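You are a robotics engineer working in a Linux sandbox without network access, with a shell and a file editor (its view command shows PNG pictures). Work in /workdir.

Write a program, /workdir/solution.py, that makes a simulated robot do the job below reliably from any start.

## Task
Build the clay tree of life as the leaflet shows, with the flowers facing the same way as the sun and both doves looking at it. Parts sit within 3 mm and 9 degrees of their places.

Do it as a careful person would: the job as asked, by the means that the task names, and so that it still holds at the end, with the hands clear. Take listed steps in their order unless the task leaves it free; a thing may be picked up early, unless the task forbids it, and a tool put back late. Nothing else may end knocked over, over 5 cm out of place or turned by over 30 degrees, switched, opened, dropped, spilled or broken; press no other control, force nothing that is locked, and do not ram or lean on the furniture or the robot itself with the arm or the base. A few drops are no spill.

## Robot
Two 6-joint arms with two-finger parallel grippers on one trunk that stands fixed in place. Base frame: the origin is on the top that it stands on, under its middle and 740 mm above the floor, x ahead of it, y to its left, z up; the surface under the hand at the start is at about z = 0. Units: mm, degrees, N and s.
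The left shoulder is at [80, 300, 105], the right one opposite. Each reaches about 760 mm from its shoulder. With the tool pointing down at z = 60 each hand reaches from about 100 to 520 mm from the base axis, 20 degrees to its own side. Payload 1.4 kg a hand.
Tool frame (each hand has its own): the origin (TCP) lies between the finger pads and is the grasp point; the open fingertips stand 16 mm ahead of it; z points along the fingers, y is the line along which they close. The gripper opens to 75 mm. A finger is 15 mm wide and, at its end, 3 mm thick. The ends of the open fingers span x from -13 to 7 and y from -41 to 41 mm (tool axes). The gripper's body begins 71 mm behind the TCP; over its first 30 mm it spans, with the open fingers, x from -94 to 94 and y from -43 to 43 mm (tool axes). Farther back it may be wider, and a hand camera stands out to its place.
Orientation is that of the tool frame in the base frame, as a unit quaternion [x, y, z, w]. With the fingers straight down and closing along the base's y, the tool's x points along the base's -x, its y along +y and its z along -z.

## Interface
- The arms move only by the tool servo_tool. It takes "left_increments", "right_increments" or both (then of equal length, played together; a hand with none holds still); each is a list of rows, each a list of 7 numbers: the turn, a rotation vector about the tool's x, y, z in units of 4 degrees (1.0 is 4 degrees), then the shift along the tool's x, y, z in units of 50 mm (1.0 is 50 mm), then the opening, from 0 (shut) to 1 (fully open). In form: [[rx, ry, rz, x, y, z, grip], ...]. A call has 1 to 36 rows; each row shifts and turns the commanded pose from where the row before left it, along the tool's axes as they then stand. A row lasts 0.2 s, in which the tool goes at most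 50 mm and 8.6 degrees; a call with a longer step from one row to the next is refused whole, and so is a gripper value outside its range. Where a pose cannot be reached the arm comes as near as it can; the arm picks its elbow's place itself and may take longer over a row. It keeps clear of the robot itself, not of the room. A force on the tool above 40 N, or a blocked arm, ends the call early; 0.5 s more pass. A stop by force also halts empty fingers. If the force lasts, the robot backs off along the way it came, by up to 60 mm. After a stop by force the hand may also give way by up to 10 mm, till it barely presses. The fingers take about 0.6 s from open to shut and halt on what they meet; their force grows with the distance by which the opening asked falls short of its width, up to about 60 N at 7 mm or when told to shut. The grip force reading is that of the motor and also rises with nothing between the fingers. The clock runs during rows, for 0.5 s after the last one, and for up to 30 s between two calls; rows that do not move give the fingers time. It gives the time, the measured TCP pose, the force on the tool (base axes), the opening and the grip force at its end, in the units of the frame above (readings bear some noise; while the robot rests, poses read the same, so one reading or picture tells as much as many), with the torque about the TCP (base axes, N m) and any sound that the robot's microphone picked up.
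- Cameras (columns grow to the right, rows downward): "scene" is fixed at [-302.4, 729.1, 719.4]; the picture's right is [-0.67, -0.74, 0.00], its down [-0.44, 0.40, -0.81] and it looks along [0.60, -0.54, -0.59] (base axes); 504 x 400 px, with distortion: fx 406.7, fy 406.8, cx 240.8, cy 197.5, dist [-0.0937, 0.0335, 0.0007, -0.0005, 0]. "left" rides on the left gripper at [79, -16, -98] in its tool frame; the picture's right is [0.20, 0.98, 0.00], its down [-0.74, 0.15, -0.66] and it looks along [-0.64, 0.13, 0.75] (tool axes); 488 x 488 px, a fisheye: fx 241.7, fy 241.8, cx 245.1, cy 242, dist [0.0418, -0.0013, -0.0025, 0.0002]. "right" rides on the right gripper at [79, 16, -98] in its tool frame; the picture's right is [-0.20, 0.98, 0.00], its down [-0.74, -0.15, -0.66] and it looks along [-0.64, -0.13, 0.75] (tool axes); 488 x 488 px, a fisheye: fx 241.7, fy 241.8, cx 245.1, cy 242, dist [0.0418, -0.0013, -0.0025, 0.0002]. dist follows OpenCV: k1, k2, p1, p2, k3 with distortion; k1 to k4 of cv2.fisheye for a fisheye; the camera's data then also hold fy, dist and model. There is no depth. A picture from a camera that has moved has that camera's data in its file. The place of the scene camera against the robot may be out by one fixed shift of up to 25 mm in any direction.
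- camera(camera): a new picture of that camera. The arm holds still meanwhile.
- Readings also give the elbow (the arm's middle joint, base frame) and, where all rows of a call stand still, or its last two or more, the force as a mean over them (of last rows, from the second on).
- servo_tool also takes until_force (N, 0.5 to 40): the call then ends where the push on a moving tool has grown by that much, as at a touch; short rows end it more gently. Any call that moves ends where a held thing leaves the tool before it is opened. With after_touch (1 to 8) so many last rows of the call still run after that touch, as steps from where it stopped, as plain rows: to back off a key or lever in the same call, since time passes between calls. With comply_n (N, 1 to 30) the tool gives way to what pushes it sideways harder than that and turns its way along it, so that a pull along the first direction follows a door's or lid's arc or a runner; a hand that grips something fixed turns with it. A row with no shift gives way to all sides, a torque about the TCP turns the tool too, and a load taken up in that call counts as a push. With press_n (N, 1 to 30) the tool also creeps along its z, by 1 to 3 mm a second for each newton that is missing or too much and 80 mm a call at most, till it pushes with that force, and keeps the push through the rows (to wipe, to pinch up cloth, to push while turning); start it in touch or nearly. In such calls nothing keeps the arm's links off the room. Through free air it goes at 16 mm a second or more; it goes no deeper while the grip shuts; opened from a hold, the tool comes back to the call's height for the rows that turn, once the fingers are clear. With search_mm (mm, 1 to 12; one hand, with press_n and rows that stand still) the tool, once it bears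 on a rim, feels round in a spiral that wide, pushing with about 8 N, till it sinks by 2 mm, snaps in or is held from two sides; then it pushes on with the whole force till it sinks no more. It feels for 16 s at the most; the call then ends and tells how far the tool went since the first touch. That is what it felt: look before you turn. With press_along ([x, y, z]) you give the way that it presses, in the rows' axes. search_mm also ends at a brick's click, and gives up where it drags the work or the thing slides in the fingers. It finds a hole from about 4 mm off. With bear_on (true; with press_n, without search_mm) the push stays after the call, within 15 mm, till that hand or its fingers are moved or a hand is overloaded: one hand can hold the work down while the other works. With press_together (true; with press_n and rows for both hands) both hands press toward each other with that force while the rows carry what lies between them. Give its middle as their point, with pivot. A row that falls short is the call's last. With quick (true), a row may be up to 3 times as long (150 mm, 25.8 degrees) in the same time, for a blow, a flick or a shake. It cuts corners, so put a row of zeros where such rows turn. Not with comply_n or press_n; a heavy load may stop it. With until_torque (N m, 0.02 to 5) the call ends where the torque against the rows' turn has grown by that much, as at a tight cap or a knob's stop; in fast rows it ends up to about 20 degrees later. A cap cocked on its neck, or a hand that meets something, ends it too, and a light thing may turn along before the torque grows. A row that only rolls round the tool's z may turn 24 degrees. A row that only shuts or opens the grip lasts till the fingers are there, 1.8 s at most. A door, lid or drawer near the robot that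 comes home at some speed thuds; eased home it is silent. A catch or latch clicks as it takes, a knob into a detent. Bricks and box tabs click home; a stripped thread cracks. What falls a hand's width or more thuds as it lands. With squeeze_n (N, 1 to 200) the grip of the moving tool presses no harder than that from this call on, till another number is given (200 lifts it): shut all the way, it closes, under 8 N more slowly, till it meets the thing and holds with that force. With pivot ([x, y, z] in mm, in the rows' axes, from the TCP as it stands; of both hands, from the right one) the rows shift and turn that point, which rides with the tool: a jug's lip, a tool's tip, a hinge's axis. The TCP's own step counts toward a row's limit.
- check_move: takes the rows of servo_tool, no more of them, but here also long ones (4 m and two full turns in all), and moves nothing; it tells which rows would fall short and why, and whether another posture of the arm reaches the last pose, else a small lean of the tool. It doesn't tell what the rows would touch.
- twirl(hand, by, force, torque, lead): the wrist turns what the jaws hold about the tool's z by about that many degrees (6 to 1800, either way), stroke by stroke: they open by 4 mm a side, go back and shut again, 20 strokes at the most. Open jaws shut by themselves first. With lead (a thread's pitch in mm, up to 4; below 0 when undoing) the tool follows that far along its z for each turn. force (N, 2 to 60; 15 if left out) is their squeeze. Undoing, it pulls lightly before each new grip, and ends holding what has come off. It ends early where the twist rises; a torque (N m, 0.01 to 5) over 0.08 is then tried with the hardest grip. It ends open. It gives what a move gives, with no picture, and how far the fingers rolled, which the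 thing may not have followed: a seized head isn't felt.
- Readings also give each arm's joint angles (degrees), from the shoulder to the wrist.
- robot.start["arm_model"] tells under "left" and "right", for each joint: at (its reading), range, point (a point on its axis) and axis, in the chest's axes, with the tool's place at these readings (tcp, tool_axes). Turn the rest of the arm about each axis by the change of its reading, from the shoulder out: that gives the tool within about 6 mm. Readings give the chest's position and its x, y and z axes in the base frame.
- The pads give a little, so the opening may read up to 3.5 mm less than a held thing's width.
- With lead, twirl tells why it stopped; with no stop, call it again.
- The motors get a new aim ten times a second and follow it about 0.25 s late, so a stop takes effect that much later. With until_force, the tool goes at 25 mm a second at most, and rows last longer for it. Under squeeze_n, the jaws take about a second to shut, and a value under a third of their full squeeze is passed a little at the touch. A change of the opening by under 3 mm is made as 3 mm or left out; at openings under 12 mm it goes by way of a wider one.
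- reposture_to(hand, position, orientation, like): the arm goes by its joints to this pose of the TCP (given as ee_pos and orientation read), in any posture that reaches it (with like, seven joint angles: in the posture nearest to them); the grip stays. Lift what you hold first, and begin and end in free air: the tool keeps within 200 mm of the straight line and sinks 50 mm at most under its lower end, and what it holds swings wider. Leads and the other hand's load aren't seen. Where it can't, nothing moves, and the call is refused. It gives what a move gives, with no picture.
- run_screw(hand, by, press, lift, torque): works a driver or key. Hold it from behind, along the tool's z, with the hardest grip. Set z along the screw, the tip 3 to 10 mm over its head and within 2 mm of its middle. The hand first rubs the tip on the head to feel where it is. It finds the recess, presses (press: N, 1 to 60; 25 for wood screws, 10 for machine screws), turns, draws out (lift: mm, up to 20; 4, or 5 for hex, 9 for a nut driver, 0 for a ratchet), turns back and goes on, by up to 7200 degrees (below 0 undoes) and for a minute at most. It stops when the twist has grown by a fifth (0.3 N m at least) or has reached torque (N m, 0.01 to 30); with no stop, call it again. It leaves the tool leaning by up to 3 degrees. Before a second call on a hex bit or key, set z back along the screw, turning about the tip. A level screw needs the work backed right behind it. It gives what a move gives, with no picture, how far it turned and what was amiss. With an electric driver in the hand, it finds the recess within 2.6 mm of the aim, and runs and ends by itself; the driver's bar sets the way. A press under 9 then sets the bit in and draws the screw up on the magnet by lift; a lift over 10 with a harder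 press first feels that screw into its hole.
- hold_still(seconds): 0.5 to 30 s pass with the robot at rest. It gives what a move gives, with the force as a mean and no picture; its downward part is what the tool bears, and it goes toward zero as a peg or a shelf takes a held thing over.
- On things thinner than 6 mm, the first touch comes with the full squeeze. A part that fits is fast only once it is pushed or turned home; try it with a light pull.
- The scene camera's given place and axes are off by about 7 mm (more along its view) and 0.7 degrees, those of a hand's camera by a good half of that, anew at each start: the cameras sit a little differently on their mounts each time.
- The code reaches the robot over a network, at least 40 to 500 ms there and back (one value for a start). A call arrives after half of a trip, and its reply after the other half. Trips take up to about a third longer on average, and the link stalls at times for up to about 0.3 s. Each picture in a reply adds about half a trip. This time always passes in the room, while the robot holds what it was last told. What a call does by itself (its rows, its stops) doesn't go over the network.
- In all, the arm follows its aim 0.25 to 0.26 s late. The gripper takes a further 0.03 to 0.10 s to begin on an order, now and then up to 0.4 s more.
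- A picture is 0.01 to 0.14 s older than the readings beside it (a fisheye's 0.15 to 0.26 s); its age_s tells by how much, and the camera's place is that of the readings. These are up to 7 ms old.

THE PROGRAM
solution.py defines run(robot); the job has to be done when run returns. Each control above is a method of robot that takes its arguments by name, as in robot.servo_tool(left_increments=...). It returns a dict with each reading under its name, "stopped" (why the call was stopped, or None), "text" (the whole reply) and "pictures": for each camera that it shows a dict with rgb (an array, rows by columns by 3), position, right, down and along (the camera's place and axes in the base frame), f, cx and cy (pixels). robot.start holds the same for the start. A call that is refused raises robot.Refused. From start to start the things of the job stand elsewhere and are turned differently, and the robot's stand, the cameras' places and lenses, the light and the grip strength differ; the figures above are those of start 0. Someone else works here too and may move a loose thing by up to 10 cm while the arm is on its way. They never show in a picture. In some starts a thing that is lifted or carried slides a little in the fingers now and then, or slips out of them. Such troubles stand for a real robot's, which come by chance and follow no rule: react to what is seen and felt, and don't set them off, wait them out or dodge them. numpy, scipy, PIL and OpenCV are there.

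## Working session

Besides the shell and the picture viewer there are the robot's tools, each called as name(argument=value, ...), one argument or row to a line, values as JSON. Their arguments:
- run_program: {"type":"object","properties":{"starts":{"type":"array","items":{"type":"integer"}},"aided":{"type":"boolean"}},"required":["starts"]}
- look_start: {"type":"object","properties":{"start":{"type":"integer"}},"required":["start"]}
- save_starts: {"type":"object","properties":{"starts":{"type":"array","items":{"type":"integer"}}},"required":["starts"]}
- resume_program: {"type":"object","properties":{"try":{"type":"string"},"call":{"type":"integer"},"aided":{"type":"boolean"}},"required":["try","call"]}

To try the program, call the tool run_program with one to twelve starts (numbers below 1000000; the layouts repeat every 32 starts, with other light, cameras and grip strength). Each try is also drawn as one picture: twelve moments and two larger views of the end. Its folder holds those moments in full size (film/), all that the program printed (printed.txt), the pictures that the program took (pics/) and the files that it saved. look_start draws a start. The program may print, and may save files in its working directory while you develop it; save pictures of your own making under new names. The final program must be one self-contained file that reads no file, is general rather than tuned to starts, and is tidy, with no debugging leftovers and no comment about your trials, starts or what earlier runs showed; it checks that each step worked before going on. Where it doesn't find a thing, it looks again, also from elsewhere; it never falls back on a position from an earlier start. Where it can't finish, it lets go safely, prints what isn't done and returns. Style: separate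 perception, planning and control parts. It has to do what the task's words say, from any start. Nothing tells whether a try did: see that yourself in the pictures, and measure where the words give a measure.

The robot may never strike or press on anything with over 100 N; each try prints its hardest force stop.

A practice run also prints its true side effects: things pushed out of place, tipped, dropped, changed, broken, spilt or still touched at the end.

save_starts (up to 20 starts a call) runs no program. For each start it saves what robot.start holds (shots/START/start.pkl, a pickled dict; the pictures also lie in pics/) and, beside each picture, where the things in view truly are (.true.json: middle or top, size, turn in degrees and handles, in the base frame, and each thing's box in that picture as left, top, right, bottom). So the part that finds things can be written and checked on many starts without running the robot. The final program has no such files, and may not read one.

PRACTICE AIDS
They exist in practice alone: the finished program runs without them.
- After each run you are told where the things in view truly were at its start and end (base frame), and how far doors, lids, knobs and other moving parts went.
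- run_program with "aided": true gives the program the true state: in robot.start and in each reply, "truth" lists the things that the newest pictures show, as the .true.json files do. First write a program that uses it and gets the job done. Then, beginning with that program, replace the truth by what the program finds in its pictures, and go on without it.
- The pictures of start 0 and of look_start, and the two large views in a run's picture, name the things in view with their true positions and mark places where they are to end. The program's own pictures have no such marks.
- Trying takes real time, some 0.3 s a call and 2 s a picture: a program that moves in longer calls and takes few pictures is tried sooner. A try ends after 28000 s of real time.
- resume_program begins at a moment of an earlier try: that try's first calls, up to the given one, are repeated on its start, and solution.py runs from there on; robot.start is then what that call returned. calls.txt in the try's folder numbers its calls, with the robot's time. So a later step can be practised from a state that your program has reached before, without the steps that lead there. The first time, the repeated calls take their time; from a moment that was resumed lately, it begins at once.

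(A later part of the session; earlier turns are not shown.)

```bash
cd /workdir; ls; wc -l src/*.py; cat build.sh; cat src/a_base.py src/b_shapes.py
```

```text
__pycache__
build.sh
kin0.py
lib0.py
pics
runs
shots
solution.py
src
start0
tmp
  210 src/a_base.py
  193 src/b_shapes.py
  322 src/c_see.py
  436 src/d_belief.py
  233 src/e_plan.py
  352 src/f_control.py
 1746 total
#!/bin/bash
# build.sh [STEPS|final]
cd /workdir
cat src/*.py > solution.py
if [ "$1" != final ]; then echo "STEPS = ${1:-None}" >> solution.py; cat tmp/hooks.py >> solution.py; fi
python -m py_compile solution.py && wc -l solution.py
"""Builds the clay tree of life with two arms.

Parts of the program:
  geometry    poses and the shapes of the parts and of the gripper
  perception  fits those shapes to the pictures of the hand cameras
  planning    arm kinematics, clearances, grips, viewpoints and paths
  control     arm motion, picking, inserting and the leaflet's steps

Poses are 4 x 4 matrices in mm. A part's own frame has z up, its origin under
its hub or collar, and its front toward -x.
"""
import copy
from collections import namedtuple
from functools import lru_cache
from itertools import product

import cv2
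import numpy as np
from scipy.spatial import cKDTree
from scipy.spatial.transform import Rotation


# ======================================================================
# Geometry
# ======================================================================

def rotation(vector):
    return cv2.Rodrigues(np.asarray(vector, float))[0]


def rotvec(matrix):
    return Rotation.from_matrix(matrix[:3, :3]).as_rotvec()


def pose(position=(0, 0, 0), axes=None):
    out = np.eye(4)
    out[:3, 3] = position
    if axes is not None:
        out[:3, :3] = axes
    return out


def shift(x=0.0, y=0.0, z=0.0):
    return pose((x, y, z))


def turn(x=0.0, y=0.0, z=0.0):
    """A turn given as a rotation vector in degrees."""
    return pose(axes=rotation(np.radians([x, y, z])))


def inverse(a):
    return pose(-a[:3, :3].T @ a[:3, 3], a[:3, :3].T)


def transform(a, points):
    return np.asarray(points) @ a[:3, :3].T + a[:3, 3]


def nudge(a, twist):
    """Shifts (mm) and turns (radians) a pose along its own axes."""
    return a @ pose(twist[:3], rotation(twist[3:]))


def twist_between(a, b):
    step = inverse(a) @ b
    return np.r_[step[:3, 3], rotvec(step)]


def gap_between(a, b):
    """Distance in mm and angle in degrees between two poses."""
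    twist = twist_between(a, b)
    return np.linalg.norm(twist[:3]), np.degrees(np.linalg.norm(twist[3:]))


def blend(a, b, share):
    return nudge(a, share * twist_between(a, b))


def adjoint(a):
    """Carries a twist from a frame to the one in which that frame's pose is given."""
    out = np.kron(np.eye(2), a[:3, :3])
    out[:3, 3:] = np.cross(a[:3, 3], a[:3, :3].T).T
    return out


def spread(mm, degrees):
    """The covariance of a twist, from its deviations along and about the axes."""
    return np.diag(np.r_[np.broadcast_to(mm, 3), np.radians(np.broadcast_to(degrees, 3))] ** 2)


def heading(a):
    return np.degrees(np.arctan2(a[1, 0] - a[0, 1], a[0, 0] + a[1, 1]))


def lean(a):
    return np.degrees(np.arccos(np.clip(a[2, 2], -1, 1)))


def wrap(angle, period=360.0):
    return (angle + period / 2) % period - period / 2


def unit(vector):
    vector = np.asarray(vector, float)
    return vector / (np.linalg.norm(vector, axis=-1, keepdims=True) + 1e-12)


def tool_down(yaw=0.0, pitch=0.0, roll=0.0):
    """Fingers down; pitch swings them away from the camera, roll to its left."""
    return turn(z=yaw) @ turn(x=roll) @ turn(y=-pitch) @ np.diag([-1.0, 1, -1, 1])


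(WOOD, GREY, BLUE, GREEN, TEAL, PURPLE, ORANGE, YELLOW, PINK, RED, WHITE, WAX,
 CREAM, STEEL, HOLE, VAGUE) = range(16)


class Mesh:
    """Closed skins of quads, each skin stretched over a stack of rings."""

    def __init__(self, skins):
        points, quads, paint, edges, sides = [], [], [], [], []
        first_point = first_quad = 0
        for rings, colours in skins:
            rings = np.array(rings, float)
            count, size = rings.shape[:2]
            node = first_point + np.arange(count * size).reshape(count, size)
            face = first_quad + np.arange((count - 1) * size).reshape(count - 1, size)
            after = np.roll(node, -1, 1)
            corners = np.stack([node[:-1], after[:-1], after[1:], node[1:]], -1).reshape(-1, 4)
            flat = rings.reshape(-1, 3)
            local = flat[corners - first_point] - flat.mean(0)
            outward = np.cross(local[:, 2] - local[:, 0], local[:, 3] - local[:, 1])
            if np.sum(outward * local.mean(1)) < 0:
                corners = corners[:, ::-1]
            points.append(flat)
            quads.append(corners)
            paint.append(np.repeat(np.broadcast_to(colours, count - 1), size))
            edges += [np.c_[node[:-1].ravel(), node[1:].ravel()],
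                      np.c_[node[1:-1].ravel(), after[1:-1].ravel()]]
            sides += [np.c_[face.ravel(), np.roll(face, 1, 1).ravel()],
                      np.c_[face[:-1].ravel(), face[1:].ravel()]]
            first_point += count * size
            first_quad += (count - 1) * size
        self.points, self.quads = np.vstack(points), np.vstack(quads)
        self.paint = np.concatenate(paint)
        self.edges, self.sides = np.vstack(edges), np.vstack(sides)
        corners = self.points[self.quads]
        normals = np.cross(corners[:, 2] - corners[:, 0], corners[:, 3] - corners[:, 1])
        self.areas = np.linalg.norm(normals, axis=1) / 2
        self.normals, self.middles = unit(normals), corners.mean(1)
        one, two = self.sides.T
        self.marked = ((self.paint[one] != self.paint[two])
                       | (np.sum(self.normals[one] * self.normals[two], 1) < 0.5))

    def sample(self, count, weights):
        """Random surface points and the quads that they lie on."""
        rng = np.random.default_rng(0)
        quads = rng.choice(len(self.quads), count, p=weights / weights.sum())
        a, b, c, d = self.points[self.quads[quads]].transpose(1, 0, 2)
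        u, v = rng.random((2, count, 1))
        return (a + u * (b - a)) * (1 - v) + (d + u * (c - d)) * v, quads

    def cloud(self, spacing):
        """Points spread evenly over the surface."""
        points = np.vstack([self.points, self.sample(int(6 * self.areas.sum() / spacing ** 2), self.areas)[0]])
        return points[np.unique(np.round(points / spacing), axis=0, return_index=True)[1]]


def lathe(profile, colours, at=np.eye(4), size=24):
    """A skin about z from (radius, z) rings; a negative radius is a square's half width."""
    angle = np.linspace(0, 2 * np.pi, size, endpoint=False) + np.pi / 4
    circle = np.c_[np.cos(angle), np.sin(angle)]
    square = circle / np.abs(circle).max(1, keepdims=True)
    rings = [np.c_[circle * r if r >= 0 else square * -r, np.full(size, z)] for r, z in profile]
    return transform(at, rings), colours


def slab(outline, thickness, colour, bevel=0.8):
    """A bevelled skin with a star-shaped (y, z) outline."""
    outline = np.asarray(outline, float)
    middle = outline.mean(0)
    inset = outline - bevel * unit(outline - middle)
    half = thickness / 2
    layers = [(-half, outline * 0 + middle), (-half, inset), (bevel - half, outline),
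              (half - bevel, outline), (half, inset), (half, outline * 0 + middle)]
    return [np.c_[np.full(len(ring), x), ring] for x, ring in layers], colour


def branch(path, radius, colour, at):
    """A round skin along a path of (y, z) points."""
    path = np.c_[np.zeros(len(path)), path]
    across = np.cross(unit(np.gradient(path, axis=0)), [1.0, 0, 0])
    angle = np.linspace(0, 2 * np.pi, 12, endpoint=False)[:, None]
    rings = [p + radius * (np.cos(angle) * [1, 0, 0] + np.sin(angle) * a)
             for p, a in zip(path, across)]
    return transform(at, [rings[0] * 0 + path[0], *rings, rings[0] * 0 + path[-1]]), colour


def rosette(petals, reach, petal_radius, height, phase, size):
    """The outline of a ring of round petals."""
    angle = np.linspace(0, 2 * np.pi, size, endpoint=False)
    off = wrap(angle, 2 * np.pi / petals)
    radius = reach * np.cos(off) + np.sqrt(np.maximum(petal_radius ** 2 - (reach * np.sin(off)) ** 2, 0))
    angle = angle + np.radians(phase)
    return np.c_[radius * np.sin(angle), height + radius * np.cos(angle)]


def spot(radius, colour, at):
    return lathe([(0, -0.4), (radius, -0.4), (radius, 0.15), (0, 0.15)], colour, at, 16)


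FOOT_TOP, POST_TOP, HUB, BEAD, SUN, SLAB, PEG = 34.2, 170.0, 26.0, 32.0, 52.2, 10.8, 14.0
SOCKET_TOP, CUP_TOP, CUP_FLOOR = 32.3, 48.0, 34.0
LONG_ARM, SHORT_ARM, CUP_ARM, TEAL_ARM, CROWN_ARM = 80.1, 62.1, 123.2, (31.1, 52.1), 54.2


def socket(x, y):
    return lathe([(0, 11.2), (7.3, 11.2), (9.4, 14), (9.4, SOCKET_TOP), (-3.3, SOCKET_TOP), (-3.3, 17), (0, 17)],
                 [YELLOW] * 4 + [HOLE] * 2, shift(x, y))


def hub(colour):
    return lathe([(-5.3, 0), (17.8, 0), (17.8, HUB), (-5.3, HUB), (-5.3, 0)], [colour] * 3 + [HOLE], size=32)


def twig(x, y, colour):
    reach = np.hypot(x, y)
    path = [(15, 6.5), (reach / 2, 6.5), (reach - 10, 6.5), (reach - 3.5, 5.5), (reach, 15)]
    return branch(path, 6.2, colour, turn(z=np.degrees(np.arctan2(-x, y))))


def face(radius, colour, thickness, height):
    return spot(radius, colour, shift(-thickness / 2, 0, height) @ turn(y=-90))


def foot_skins():
    dots = [spot(7.8, (WHITE, YELLOW, PINK)[k % 3], turn(z=-15 - 30 * k) @ shift(60.95, 0, 19.6) @ turn(y=28.6))
            for k in range(12)]
    shaft = [(-5.0, z) for z in np.linspace(FOOT_TOP - 0.5, POST_TOP - 1.5, 10)]
    return [lathe([(0, 0), (72, 0), (72, 13.5), (49.3, 25.9), (18, FOOT_TOP), (0, FOOT_TOP)], BLUE, size=48),
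            lathe([(0, FOOT_TOP - 0.5), *shaft, (-3.9, POST_TOP), (0, POST_TOP)], STEEL, size=4), *dots]


def green_skins():
    skins = [hub(GREEN)]
    path = [(y, 6.4) for y in (15, 35, 55, 75, 95, 108)] + [(120.5, 12.5), (123.2, 17.8), (123.2, 33)]
    cup = [(0, 31.5), (7, 31.5), (12, 32), (12, CUP_TOP), (7.5, CUP_TOP), (7.5, CUP_FLOOR), (0, CUP_FLOOR)]
    for k in (1, -1):
        skins += [socket(0, k * LONG_ARM), socket(k * SHORT_ARM, 0), twig(k * SHORT_ARM, 0, GREEN),
                  lathe(cup, PINK, shift(0, k * CUP_ARM)), branch(path, 6.2, GREEN, turn(z=90 - 90 * k))]
    return skins


def teal_skins():
    ends = [(a * TEAL_ARM[0], b * TEAL_ARM[1]) for a in (1, -1) for b in (1, -1)]
    return [hub(TEAL)] + [socket(*end) for end in ends] + [twig(*end, TEAL) for end in ends]


def crown_skins():
    cap = lathe([(0, 24), (-5.3, 24), (-5.3, 0), (18, 0), (18, HUB), (0, HUB)], [HOLE] * 2 + [PURPLE] * 3, size=32)
    sun = [slab(rosette(12, 21.15, 3.9, SUN, 0, 72), SLAB, YELLOW), face(12.8, ORANGE, SLAB, SUN)]
    ends = (CROWN_ARM, -CROWN_ARM)
    return [cap] + sun + [socket(0, y) for y in ends] + [twig(0, y, PURPLE) for y in ends]


def bead_skins():
    return [lathe([(7.8, 0), (16.1, 0), (19.3, 6), (19.7, 16), (19.3, 26), (16.1, BEAD), (7.8, BEAD), (7.8, 0)],
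                  [ORANGE] * 6 + [HOLE], size=32)]


def collar():
    return lathe([(0, 0), (7.5, 0), (7.5, 2.9), (5.2, 6.8), (0, 6.8)], GREEN)


def flower_skins(colour):
    return [collar(), slab(rosette(8, 9.7, 5.95, 20.9, 0, 64), SLAB, colour),
            face(6.35, WHITE, SLAB + 0.8, 20.9), face(3.2, ORANGE, SLAB + 2, 20.9)]


def apple_skins():
    return [collar(), lathe([(0, 7.6), (9.25, 7.6), (12, 10.3), (14.5, 18.1), (13.55, 26), (8.9, 31.3), (0, 30.3)], RED)]


def dove_skins():
    angle = np.linspace(0, 2 * np.pi, 16, endpoint=False)
    body = [(-9.6, 6.4), (-13.6, 12.1), (-14.7, 22.6), (0.9, 22), (11.6, 21.8), (10.9, 9.4), (8.4, 6.7)]
    return [collar(), slab(body, SLAB, WHITE),
            slab(np.c_[6.6 * np.cos(angle) - 11.1, 6.6 * np.sin(angle) + 26.9], SLAB, WHITE),
            slab([(7, 21.2), (18, 33.5), (24.2, 24.2), (12.5, 13.8)], 8.2, BLUE),
            slab([(-17.3, 30), (-24, 26.9), (-18.7, 25.7)], 5, ORANGE, 0.2)]


def candle_skins(lowest):
    return [lathe([(0, lowest), *[(7, z) for z in np.linspace(lowest, 67.9, 6)], (0, 73.3)], [WAX] * 6 + [CREAM])]


def peg():
    return lathe([(0, -PEG), (-3, -PEG), (-3, 0.5), (0, 0.5)], STEEL, size=4)


def block(x, y, z, colour):
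    ring = np.array([(x[0], y[0]), (x[1], y[0]), (x[1], y[1]), (x[0], y[1])], float)
    middle = ring * 0 + ring.mean(0)
    layers = [(middle, z[0]), (ring, z[0]), (ring, z[1]), (middle, z[1])]
    return [np.c_[flat, np.full(4, height)] for flat, height in layers], colour


def finger_skins(width):
    """Both fingers in the tool's frame; only their lower halves are matched to pictures."""
    skins = []
    for k in (1, -1):
        rings = [np.array([(7, k * (width / 2 + inner), z), (7, k * (width / 2 + outer), z),
                           (back, k * (width / 2 + inner + 2), z), (back, k * (width / 2 + inner), z)])
                 for z, back, outer, inner in ((16.1, -5.3, 2.8, -0.3), (-10, -26.3, 7.4, 0), (-30, -47.8, 15.4, 2.2),
                                               (-46, -75, 23, 2), (-60, -88, 24, 2))]
        fine = [a + (b - a) * share for a, b in zip(rings, rings[1:]) for share in (0.5, 1)]
        ends = [ring * 0 + ring.mean(0) for ring in (rings[0], rings[-1])]
        skins.append(([ends[0], rings[0], *fine, ends[1]], [GREY] * 6 + [VAGUE] * 4))
    return skins


def palm_skins(width):
    reach = max(48, width / 2 + 24)
    return [block((-92, 6), (-reach, reach), (-84, -56), VAGUE),
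            lathe([(0, -84), (30, -84), (30, -200), (0, -200)], VAGUE, shift(-44))]


def lens_skins(mount):
    """The hand camera and its stalk in the tool's frame."""
    cube = block((-12, 12), (-12, 12), (-24, 0), VAGUE)
    root, end = np.array([-15.0, 0, -118]), transform(mount, [0, 0, -12])
    along = unit(end - root)
    aside = unit(np.cross(along, [0, 0, 1.0]))
    stalk = lathe([(0, 0), (5, 0), (5, np.linalg.norm(end - root)), (0, np.linalg.norm(end - root))], VAGUE,
                  pose(root, np.c_[aside, np.cross(along, aside), along]), 8)
    return [(transform(mount, cube[0]), VAGUE), stalk]


Grip = namedtuple('Grip', 'point width contact yaws pitches reach best', defaults=[25])
Key = namedtuple('Key', 'paint height radius')


class Kind:
    """A kind of part.

    key       the patch of paint by which it is spotted
    rest      the height of its origin where it is laid out
    period    the turn about z that leaves it as it was; 0 if it is round
    stem      how far its peg or end sinks into its place
    face      the height of a face that only its front has
    """

    def __init__(self, name, skins, key, rest, period, grips, stem=0.0, face=None, loose=None):
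        self.name, self.key, self.rest, self.period = name, key, rest, period
        self.grips, self.stem, self.face = grips, stem, face
        self.standing, self.loose = Mesh(skins), Mesh(loose or skins)
        self.tip = self.loose.points[:, 2].min()
        self.cloud, self.sparse = self.loose.cloud(3.0), self.loose.cloud(7.0)
        self.middle = (self.standing.points.min(0) + self.standing.points.max(0)) / 2
        self.radius = np.linalg.norm(self.standing.points - self.middle, axis=1).max()


def figure(name, skins, key, period, grip, face=None):
    return Kind(name, skins, key, 22.0, period, [grip], PEG, face, skins + [peg()])


def all_kinds():
    around, across = range(-180, 180, 15), (90, -90)
    steep, slanted = range(-30, 30, 5), range(10, 55, 5)

    def by_socket(x, y):
        yaw = np.degrees(np.arctan2(y, x))
        return Grip((x, y, 27), 18.8, 'line', (yaw - 90, yaw + 90), slanted, 8)

    flowers = [figure(name + ' flower', flower_skins(paint), Key(paint, 24, 9), 360,
                      Grip((0, 0, 23), SLAB, 'flat', across, slanted, 5), 20.9)
               for name, paint in (('pink', PINK), ('yellow', YELLOW), ('blue', BLUE))]
    kinds = flowers + [
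        figure('apple', apple_skins(), Key(RED, 20, 12), 90, Grip((0, 0, 19), 29, 'point', around, slanted, 6)),
        figure('dove', dove_skins(), Key(WHITE, 20, 8), 360, Grip((0, -1, 19), SLAB, 'flat', across, slanted, 7)),
        Kind('candle', candle_skins(17), Key(CREAM, 70, 6), 5.0, 0, [Grip((0, 0, 56), 14, 'line', around, slanted, 5)],
             CUP_TOP - CUP_FLOOR, loose=candle_skins(0)),
        Kind('foot', foot_skins(), Key(BLUE, 26, 45), 0.0, 90, []),
        Kind('green bough', green_skins(), Key(GREEN, 18, 16), 9.0, 180,
             [by_socket(k * SHORT_ARM, 0) for k in (1, -1)]),
        Kind('teal bough', teal_skins(), Key(TEAL, 18, 16), 9.0, 180,
             [by_socket(a * TEAL_ARM[0], b * TEAL_ARM[1]) for a in (1, -1) for b in (1, -1)]),
        Kind('bead', bead_skins(), Key(ORANGE, 20, 17), 9.0, 0, [Grip((0, 0, 20), 39.4, 'point', around, steep, 9, 0)]),
        Kind('crown', crown_skins(), Key(PURPLE, 16, 14), 9.0, 360,
             [Grip((0, 0, SUN + 4), SLAB, 'flat', across, slanted, 4),
              Grip((0, 0, SUN), 50, 'line', (0, 180), slanted, 6)], face=SUN)]
    return {kind.name: kind for kind in kinds}


KINDS = all_kinds()
SUPPLY = {'foot': 1, 'green bough': 1, 'teal bough': 1, 'crown': 1, 'bead': 2, 'pink flower': 2, 'yellow flower': 2,
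          'blue flower': 2, 'apple': 2, 'dove': 2, 'candle': 2}


@lru_cache(None)
def hand_mesh(width):
    return Mesh(finger_skins(width) + palm_skins(width))
```

```bash
cd /workdir; cat src/c_see.py
```

```text
# ======================================================================
# Perception
# ======================================================================

PAINTS = {
    WOOD: (170, 135, 105), GREY: (55, 52, 54), BLUE: (48, 72, 148), GREEN: (42, 88, 54),
    TEAL: (38, 98, 112), PURPLE: (66, 43, 96), ORANGE: (150, 78, 42), YELLOW: (165, 132, 42),
    PINK: (148, 49, 86), RED: (137, 40, 41), WHITE: (160, 154, 156), WAX: (148, 130, 107),
    CREAM: (200, 195, 182), STEEL: (80, 70, 68), HOLE: (40, 30, 18), VAGUE: (100, 100, 100)}
GAMMA = 2.2


def tone(rgb):
    """Log brightness and two log colour differences."""
    r, g, b = np.moveaxis(np.log(np.asarray(rgb, np.float32) + 14), -1, 0)
    return np.stack([(r + g + b) / 3, (r - g) * 0.707, (r + g - 2 * b) * 0.408], -1)


TONES = tone([PAINTS[k] for k in range(len(PAINTS))])


def likeness(seen, paint):
    """How well tones match a paint, from 0 to 1; shade and gloss count little."""
    want = TONES[paint]
    depth = np.linalg.norm(want[..., 1:], axis=-1)
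    hue = want[..., 1:] / (depth[..., None] + 1e-6)
    off = seen - want
    along = off[..., 1] * hue[..., 0] + off[..., 2] * hue[..., 1]
    across = off[..., 2] * hue[..., 0] - off[..., 1] * hue[..., 1]
    misfit = ((off[..., 0] / 0.55) ** 2 + (along / (0.1 + 0.2 * depth)) ** 2
              + (across / (0.09 + 0.07 * depth)) ** 2)
    hole = np.maximum(off[..., 0], 0) ** 2 / 0.2
    return np.exp(-0.5 * np.where(np.asarray(paint) == HOLE, hole, misfit))


def camera_pose(data):
    axes = np.array([data['right'], data['down'], data['along']], float).T
    return pose(data['position'], Rotation.from_matrix(axes).as_matrix())


class Picture:
    """One fisheye picture; `pose` is the best guess at the camera's place."""

    def __init__(self, data, cast):
        self.cast = cast
        self.rgb = np.asarray(data['rgb'])[..., :3]
        self.height, self.width = self.rgb.shape[:2]
        self.focal = np.array([data['f'], data['fy']])
        self.centre = np.array([data['cx'], data['cy']])
        self.dist = np.array(data['dist'], float)
        self.pose = camera_pose(data)
        self.linear = cv2.GaussianBlur((self.rgb.astype(np.float32) / 255) ** GAMMA, (0, 0), 0.6)
        self.tones = tone(255 * self.linear ** (1 / GAMMA)) - cast
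        self._maps = {}

    def pixels(self, points):
        """Projects points given in the camera's frame."""
        radius = np.hypot(points[..., 0], points[..., 1]) + 1e-9
        angle, k = np.arctan2(radius, points[..., 2]), self.dist
        s = np.minimum(angle * angle, 2.5)
        bent = angle * (1 + s * (k[0] + s * (k[1] + s * (k[2] + s * k[3]))))
        return self.centre + self.focal * points[..., :2] * (bent / radius)[..., None]

    def project(self, points):
        return self.pixels(transform(inverse(self.pose), points))

    def inside(self, pixels, margin=3):
        x, y = pixels[..., 0], pixels[..., 1]
        within = (x > margin) & (y > margin) & (x < self.width - 1 - margin) & (y < self.height - 1 - margin)
        return within & (np.linalg.norm((pixels - self.centre) / self.focal, axis=-1) < 1.13 - margin / 240)

    def paint_map(self, paint, blur=0.0):
        if (paint, blur) not in self._maps:
            plain = self.paint_map(paint) if blur else np.sqrt(likeness(self.tones, paint), dtype=np.float32)
            self._maps[paint, blur] = cv2.GaussianBlur(plain, (0, 0), blur) if blur else plain
        return self._maps[paint, blur]

    def look_up(self, image, pixels):
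        x = np.clip(np.rint(pixels[..., 0]), 0, self.width - 1).astype(int)
        y = np.clip(np.rint(pixels[..., 1]), 0, self.height - 1).astype(int)
        return image[y, x]


Contour = namedtuple('Contour', 'points normals paint light own')


class Drawing:
    """What a picture should show of some (mesh, pose) items."""

    def __init__(self, picture, items):
        self.picture, self.items = picture, items
        to_camera = inverse(picture.pose)
        self.local, self.facing = [], []
        corners, depths, tags = [], [], []
        for index, (mesh, at) in enumerate(items):
            local = to_camera @ at
            facing = np.sum(mesh.normals * (inverse(local)[:3, 3] - mesh.middles), 1) > 0
            points = transform(local, mesh.points)
            pixels, distance = picture.pixels(points), np.linalg.norm(points, axis=1)
            quads = np.flatnonzero(facing & (points[:, 2] > 0.1 * distance)[mesh.quads].all(1))
            light = 0.62 + 0.5 * np.clip(mesh.normals[quads] @ at[2, :3], -0.3, 1)
            for half in ([0, 1, 2], [0, 2, 3]):
                nodes = mesh.quads[quads][:, half]
                corners.append(pixels[nodes])
                depths.append(distance[nodes])
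                tags.append(np.c_[np.full(len(quads), index), mesh.paint[quads], light])
            self.local.append(local)
            self.facing.append(facing)
        self.depth, face = self._rasterise(np.vstack(corners), np.vstack(depths))
        tags = np.vstack(tags + [[[-1, WOOD, 1.0]]])
        self.item, self.paint = tags[:, 0].astype(int)[face], tags[:, 1].astype(int)[face]
        self.light = tags[:, 2][face]

    def _rasterise(self, corners, depths):
        width, height = self.picture.width, self.picture.height
        low = np.maximum(np.ceil(corners.min(1)), 0).astype(int)
        high = np.minimum(np.floor(corners.max(1)), [width - 1, height - 1]).astype(int)
        size = np.maximum(high - low + 1, 0)
        u, v = corners[:, 1] - corners[:, 0], corners[:, 2] - corners[:, 0]
        area = u[:, 0] * v[:, 1] - u[:, 1] * v[:, 0]
        count = size.prod(1) * (np.abs(area) > 1e-6)
        face = np.repeat(np.arange(len(corners)), count)
        y, x = np.divmod(np.arange(len(face)) - (np.cumsum(count) - count)[face], size[face, 0])
        x, y = x + low[face, 0], y + low[face, 1]
        dx, dy = x - corners[face, 0, 0], y - corners[face, 0, 1]
        a = (dx * v[face, 1] - dy * v[face, 0]) / area[face]
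        b = (dy * u[face, 0] - dx * u[face, 1]) / area[face]
        hit = (a >= 0) & (b >= 0) & (a + b <= 1)
        face, a, b, cell = face[hit], a[hit], b[hit], (y * width + x)[hit]
        near = 1 / depths[face]
        depth = 1 / (near[:, 0] * (1 - a - b) + near[:, 1] * a + near[:, 2] * b)
        nearest = np.full(width * height, 1e5)
        np.minimum.at(nearest, cell, depth)
        owner = np.full(width * height, -1)
        front = depth <= nearest[cell]
        owner[cell[front]] = face[front]
        return nearest.reshape(height, width), owner.reshape(height, width)

    def area(self, index):
        rows, columns = np.nonzero((self.item == index) & (self.paint != VAGUE))
        return int(self.picture.inside(np.c_[columns, rows]).sum())

    def patches(self, index, count=240):
        """Seen surface points of an item, in its own frame, with their paints."""
        mesh, picture, local = self.items[index][0], self.picture, self.local[index]
        sight = inverse(local)[:3, 3] - mesh.middles
        slant = np.maximum(np.sum(mesh.normals * unit(sight), 1), 0)
        points, quads = mesh.sample(4 * count, mesh.areas * slant * (mesh.paint != VAGUE) + 1e-9)
        seen = transform(local, points)
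        pixels = picture.pixels(seen)
        keep = (picture.inside(pixels) & (picture.look_up(self.item, pixels) == index)
                & (picture.look_up(self.paint, pixels) == mesh.paint[quads])
                & (picture.look_up(self.depth, pixels) > np.linalg.norm(seen, axis=1) - 3))
        return points[keep][:count], mesh.paint[quads[keep]][:count]

    def contour(self, index, spacing=2.0):
        """Seen points on an item's outlines, creases and paint borders."""
        mesh, picture, local = self.items[index][0], self.picture, self.local[index]
        facing = self.facing[index][mesh.sides]
        chosen = np.flatnonzero((facing[:, 0] != facing[:, 1]) | (facing.all(1) & mesh.marked))
        ends = picture.pixels(transform(local, mesh.points[mesh.edges[chosen]]))
        length = np.linalg.norm(ends[:, 1] - ends[:, 0], axis=1) * picture.inside(ends, -40).all(1)
        total = np.cumsum(length)
        marks = np.arange(spacing / 2, total[-1] if len(total) else 0, spacing)
        which = np.searchsorted(total, marks)
        share = (1 - (total[which] - marks) / length[which])[:, None]
        nodes = mesh.edges[chosen[which]]
        start, end = mesh.points[nodes[:, 0]], mesh.points[nodes[:, 1]]
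        points = start + share * (end - start)
        seen = transform(local, points)
        pixels = picture.pixels(seen)
        tangent = unit(picture.pixels(transform(local, points + 0.1 * unit(end - start))) - pixels)
        normals = np.c_[-tangent[:, 1], tangent[:, 0]]
        distance = np.linalg.norm(seen, axis=1)
        flanks = np.stack([pixels - 1.5 * normals, pixels + 1.5 * normals])
        depth, paint = picture.look_up(self.depth, flanks), picture.look_up(self.paint, flanks)
        light, item = picture.look_up(self.light, flanks), picture.look_up(self.item, flanks)
        own = (item == index) & (np.abs(depth - distance) < 3 + distance / 30)
        keep = (picture.inside(pixels, 5) & own.any(0) & (depth.max(0) > distance - 0.7)
                & ((item == index) | (depth > distance - 3)).all(0) & (paint != VAGUE).all(0)
                & ((paint[0] != paint[1]) | (np.abs(light[0] - light[1]) > 0.25)))
        return Contour(points[keep], normals[keep], paint.T[keep], light.T[keep], own.T[keep])


def match_contour(picture, contour, pixels, reach):
    """Finds each contour point's edge along its normal.

    Gives the offsets in pixels, how sure they are, and how clear an edge was to be expected.
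    """
    steps = np.arange(-reach - 2.5, reach + 2.6, 0.5)
    normals = contour.normals[:, None]
    line = pixels[:, None] + steps[None, :, None] * normals
    profile = 0
    for aside in (-0.7, 0.7):
        grid = (line + aside * normals[..., ::-1] * [-1, 1]).astype(np.float32)
        profile = profile + cv2.remap(picture.linear, grid[..., 0], grid[..., 1], cv2.INTER_CUBIC) / 2
    tones = tone(255 * np.maximum(profile, 0) ** (1 / GAMMA)) - picture.cast
    before, after = tones[:, 1:-9], tones[:, 9:-1]
    paint, own = contour.paint, contour.own
    first, second = paint[:, :1], paint[:, 1:]
    fit = [likeness(before, first), likeness(after, second)]
    swapped = [likeness(after, first), likeness(before, second)]
    score = 1.0
    for side in (0, 1):
        inner = np.sqrt(fit[side]) * (1 - 0.9 * swapped[side] / (swapped[side] + fit[side] + 1e-6) * (first != second))
        score = score * np.where(own[:, side:side + 1], inner, 0.4 + 0.6 * np.sqrt(fit[side]))
    expected = (contour.light[:, 1:] - contour.light[:, :1]) * (after[..., 0] - before[..., 0])
    score = score * np.where(first == second, 0.6 * (expected > 0), 1.0)
    slope = profile[:, 2:] - profile[:, :-2]
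    grey = slope.mean(-1, keepdims=True)
    strength = np.linalg.norm(slope - 0.5 * grey, axis=-1)
    level = np.maximum(profile[:, 1:-9] + profile[:, 9:-1], 0).mean(-1) / 2 + 0.003
    scale = 255 / GAMMA * level ** (1 / GAMMA - 1)
    left, peak, right = strength[:, 3:-5] * scale, strength[:, 4:-4] * scale, strength[:, 5:-3] * scale
    offsets = steps[5:-5]
    quality = score * peak / (peak + 6) * ((peak >= left) & (peak > right) & (peak > 2.5))
    best = np.argmax(quality * np.sqrt(peak) * np.exp(-0.5 * (offsets / (0.8 * reach)) ** 2), 1)
    row = np.arange(len(pixels))
    left, peak, right = left[row, best], peak[row, best], right[row, best]
    fine = np.clip(0.25 * (right - left) / (2 * peak - left - right + 1e-6), -0.3, 0.3)
    quality = quality[row, best]
    blending = np.max(np.transpose(swapped)[len(offsets) // 2] * own, 1)
    clear = (1 - 0.95 * np.minimum(2 * blending, 1)) * np.where(own.all(1), 0.4, 1)
    return offsets[best] + fine, np.minimum(quality / 0.3, 1) * (quality > 0.04), clear


def pixel_slopes(picture, seen, normals):
    """How fast points of the camera's frame move along their normals, per mm."""
    base = picture.pixels(seen)
    return np.stack([np.sum((picture.pixels(seen + 0.01 * axis) - base) * normals, 1) / 0.01
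                     for axis in np.eye(3)], 1)


def paint_scores(picture, placings, points, paint, blur):
    """How well each point's paint shows under each placing (n x 4 x 4, into the camera's frame)."""
    pixels = picture.pixels(points @ placings[:, :3, :3].transpose(0, 2, 1) + placings[:, None, :3, 3])
    scores = np.zeros(pixels.shape[:2])
    for colour in np.unique(paint):
        mine = paint == colour
        scores[:, mine] = picture.look_up(picture.paint_map(colour, blur), pixels[:, mine])
    return np.where(picture.inside(pixels), scores, 0.3)


Fit = namedtuple('Fit', 'local information pull edges paint')


class Sighting:
    """One item of a drawing, to be laid over its likeness in the picture."""

    def __init__(self, drawing, index):
        self.picture, self.drawn = drawing.picture, drawing.local[index]
        self.contour = drawing.contour(index)
        self.points, self.paint = drawing.patches(index)
        self.usable = len(self.contour.points) >= 16 and len(self.points) >= 20

    def slopes(self, local):
        """The contour's pixels, and how they move along their normals with a twist of the item."""
        seen = transform(local, self.contour.points)
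        slopes = pixel_slopes(self.picture, seen, self.contour.normals) @ local[:3, :3]
        return self.picture.pixels(seen), np.c_[slopes, np.cross(self.contour.points, slopes)]

    def doubt(self, local, cov):
        """The deviation of the contour in pixels."""
        slopes = self.slopes(local)[1]
        return np.sqrt(np.mean(np.sum(slopes @ cov * slopes, 1)))

    def search(self, local, cov):
        """Lines the paints up, by drawing twists from a narrowing distribution."""
        rng, root = np.random.default_rng(0), np.linalg.cholesky(cov + 1e-12 * np.eye(6))
        mean, scatter = np.zeros(6), 1.5 * np.eye(6)
        for blur in (4.0, 4.0, 2.0, 2.0, 1.0):
            draws = mean + rng.normal(size=(300, 6)) @ scatter.T
            twists = draws @ root.T
            steps = np.tile(np.eye(4), (len(draws), 1, 1))
            steps[:, :3, 3], steps[:, :3, :3] = twists[:, :3], Rotation.from_rotvec(twists[:, 3:]).as_matrix()
            score = paint_scores(self.picture, local @ steps, self.points[:120], self.paint[:120], blur).mean(1)
            best = draws[np.argsort(0.004 * np.sum(draws ** 2, 1) - score)[:24]]
            mean, scatter = best.mean(0), np.linalg.cholesky(1.3 * np.cov(best.T) + 1e-6 * np.eye(6))
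        return nudge(local, root @ mean)

    def refine(self, expected, cov, start, reaches):
        """Lines the edges up. An even swelling of the outline, as blur gives it, is left out of the result."""
        local, own = start, self.contour.own.astype(float)
        for reach in reaches:
            pixels, slopes = self.slopes(local)
            offsets, sure, clear = match_contour(self.picture, self.contour, pixels, reach)
            rows, step = np.c_[slopes, own[:, 0] - own[:, 1]], np.zeros(7)
            back = twist_between(local, expected)
            for width in (0.5 * reach, 0.25 * reach):
                weights = sure / (1 + ((offsets - rows @ step) / width) ** 2) / 0.6 ** 2
                full, pull = rows.T @ (rows * weights[:, None]), rows.T @ (weights * offsets)
                full[6, 6] += 1 / 0.25 ** 2
                information = full[:6, :6] - np.outer(full[6, :6], full[6, :6]) / full[6, 6]
                swell, pull = pull[6], pull[:6] - full[6, :6] * pull[6] / full[6, 6]
                step[:6] = np.linalg.solve(np.eye(6) + cov @ information, cov @ pull + back)
                step[6] = (swell - full[6, :6] @ step[:6]) / full[6, 6]
            local, pull = nudge(local, step[:6]), pull - information @ step[:6]
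        edges = np.sum(clear * (np.abs(offsets - rows @ step) < 0.9) * np.minimum(2 * sure, 1)) / (clear.sum() + 1)
        paint = np.mean(paint_scores(self.picture, local[None], self.points, self.paint, 0.0) > 0.29)
        return Fit(local, information, pull, edges, paint)

    def fit(self, expected, cov):
        doubt = self.doubt(expected, cov)
        if doubt > 2:
            return self.refine(expected, cov, self.search(expected, cov), (5, 4, 3, 2))
        return self.refine(expected, cov, expected, (5, 3, 2) if doubt > 0.8 else (3, 2))

    def tints(self, local):
        """How far the picture's tones lie from those of the paints."""
        seen = self.picture.look_up(self.picture.tones, self.picture.pixels(transform(local, self.points)))
        keep = (likeness(seen, self.paint) > 0.02) & ~np.isin(self.paint, (HOLE, GREY, STEEL))
        return (seen - TONES[self.paint])[keep]


def merit(fit):
    return fit.edges + fit.paint


def convincing(fit):
    return fit.edges > 0.35 and fit.paint > 0.55
```

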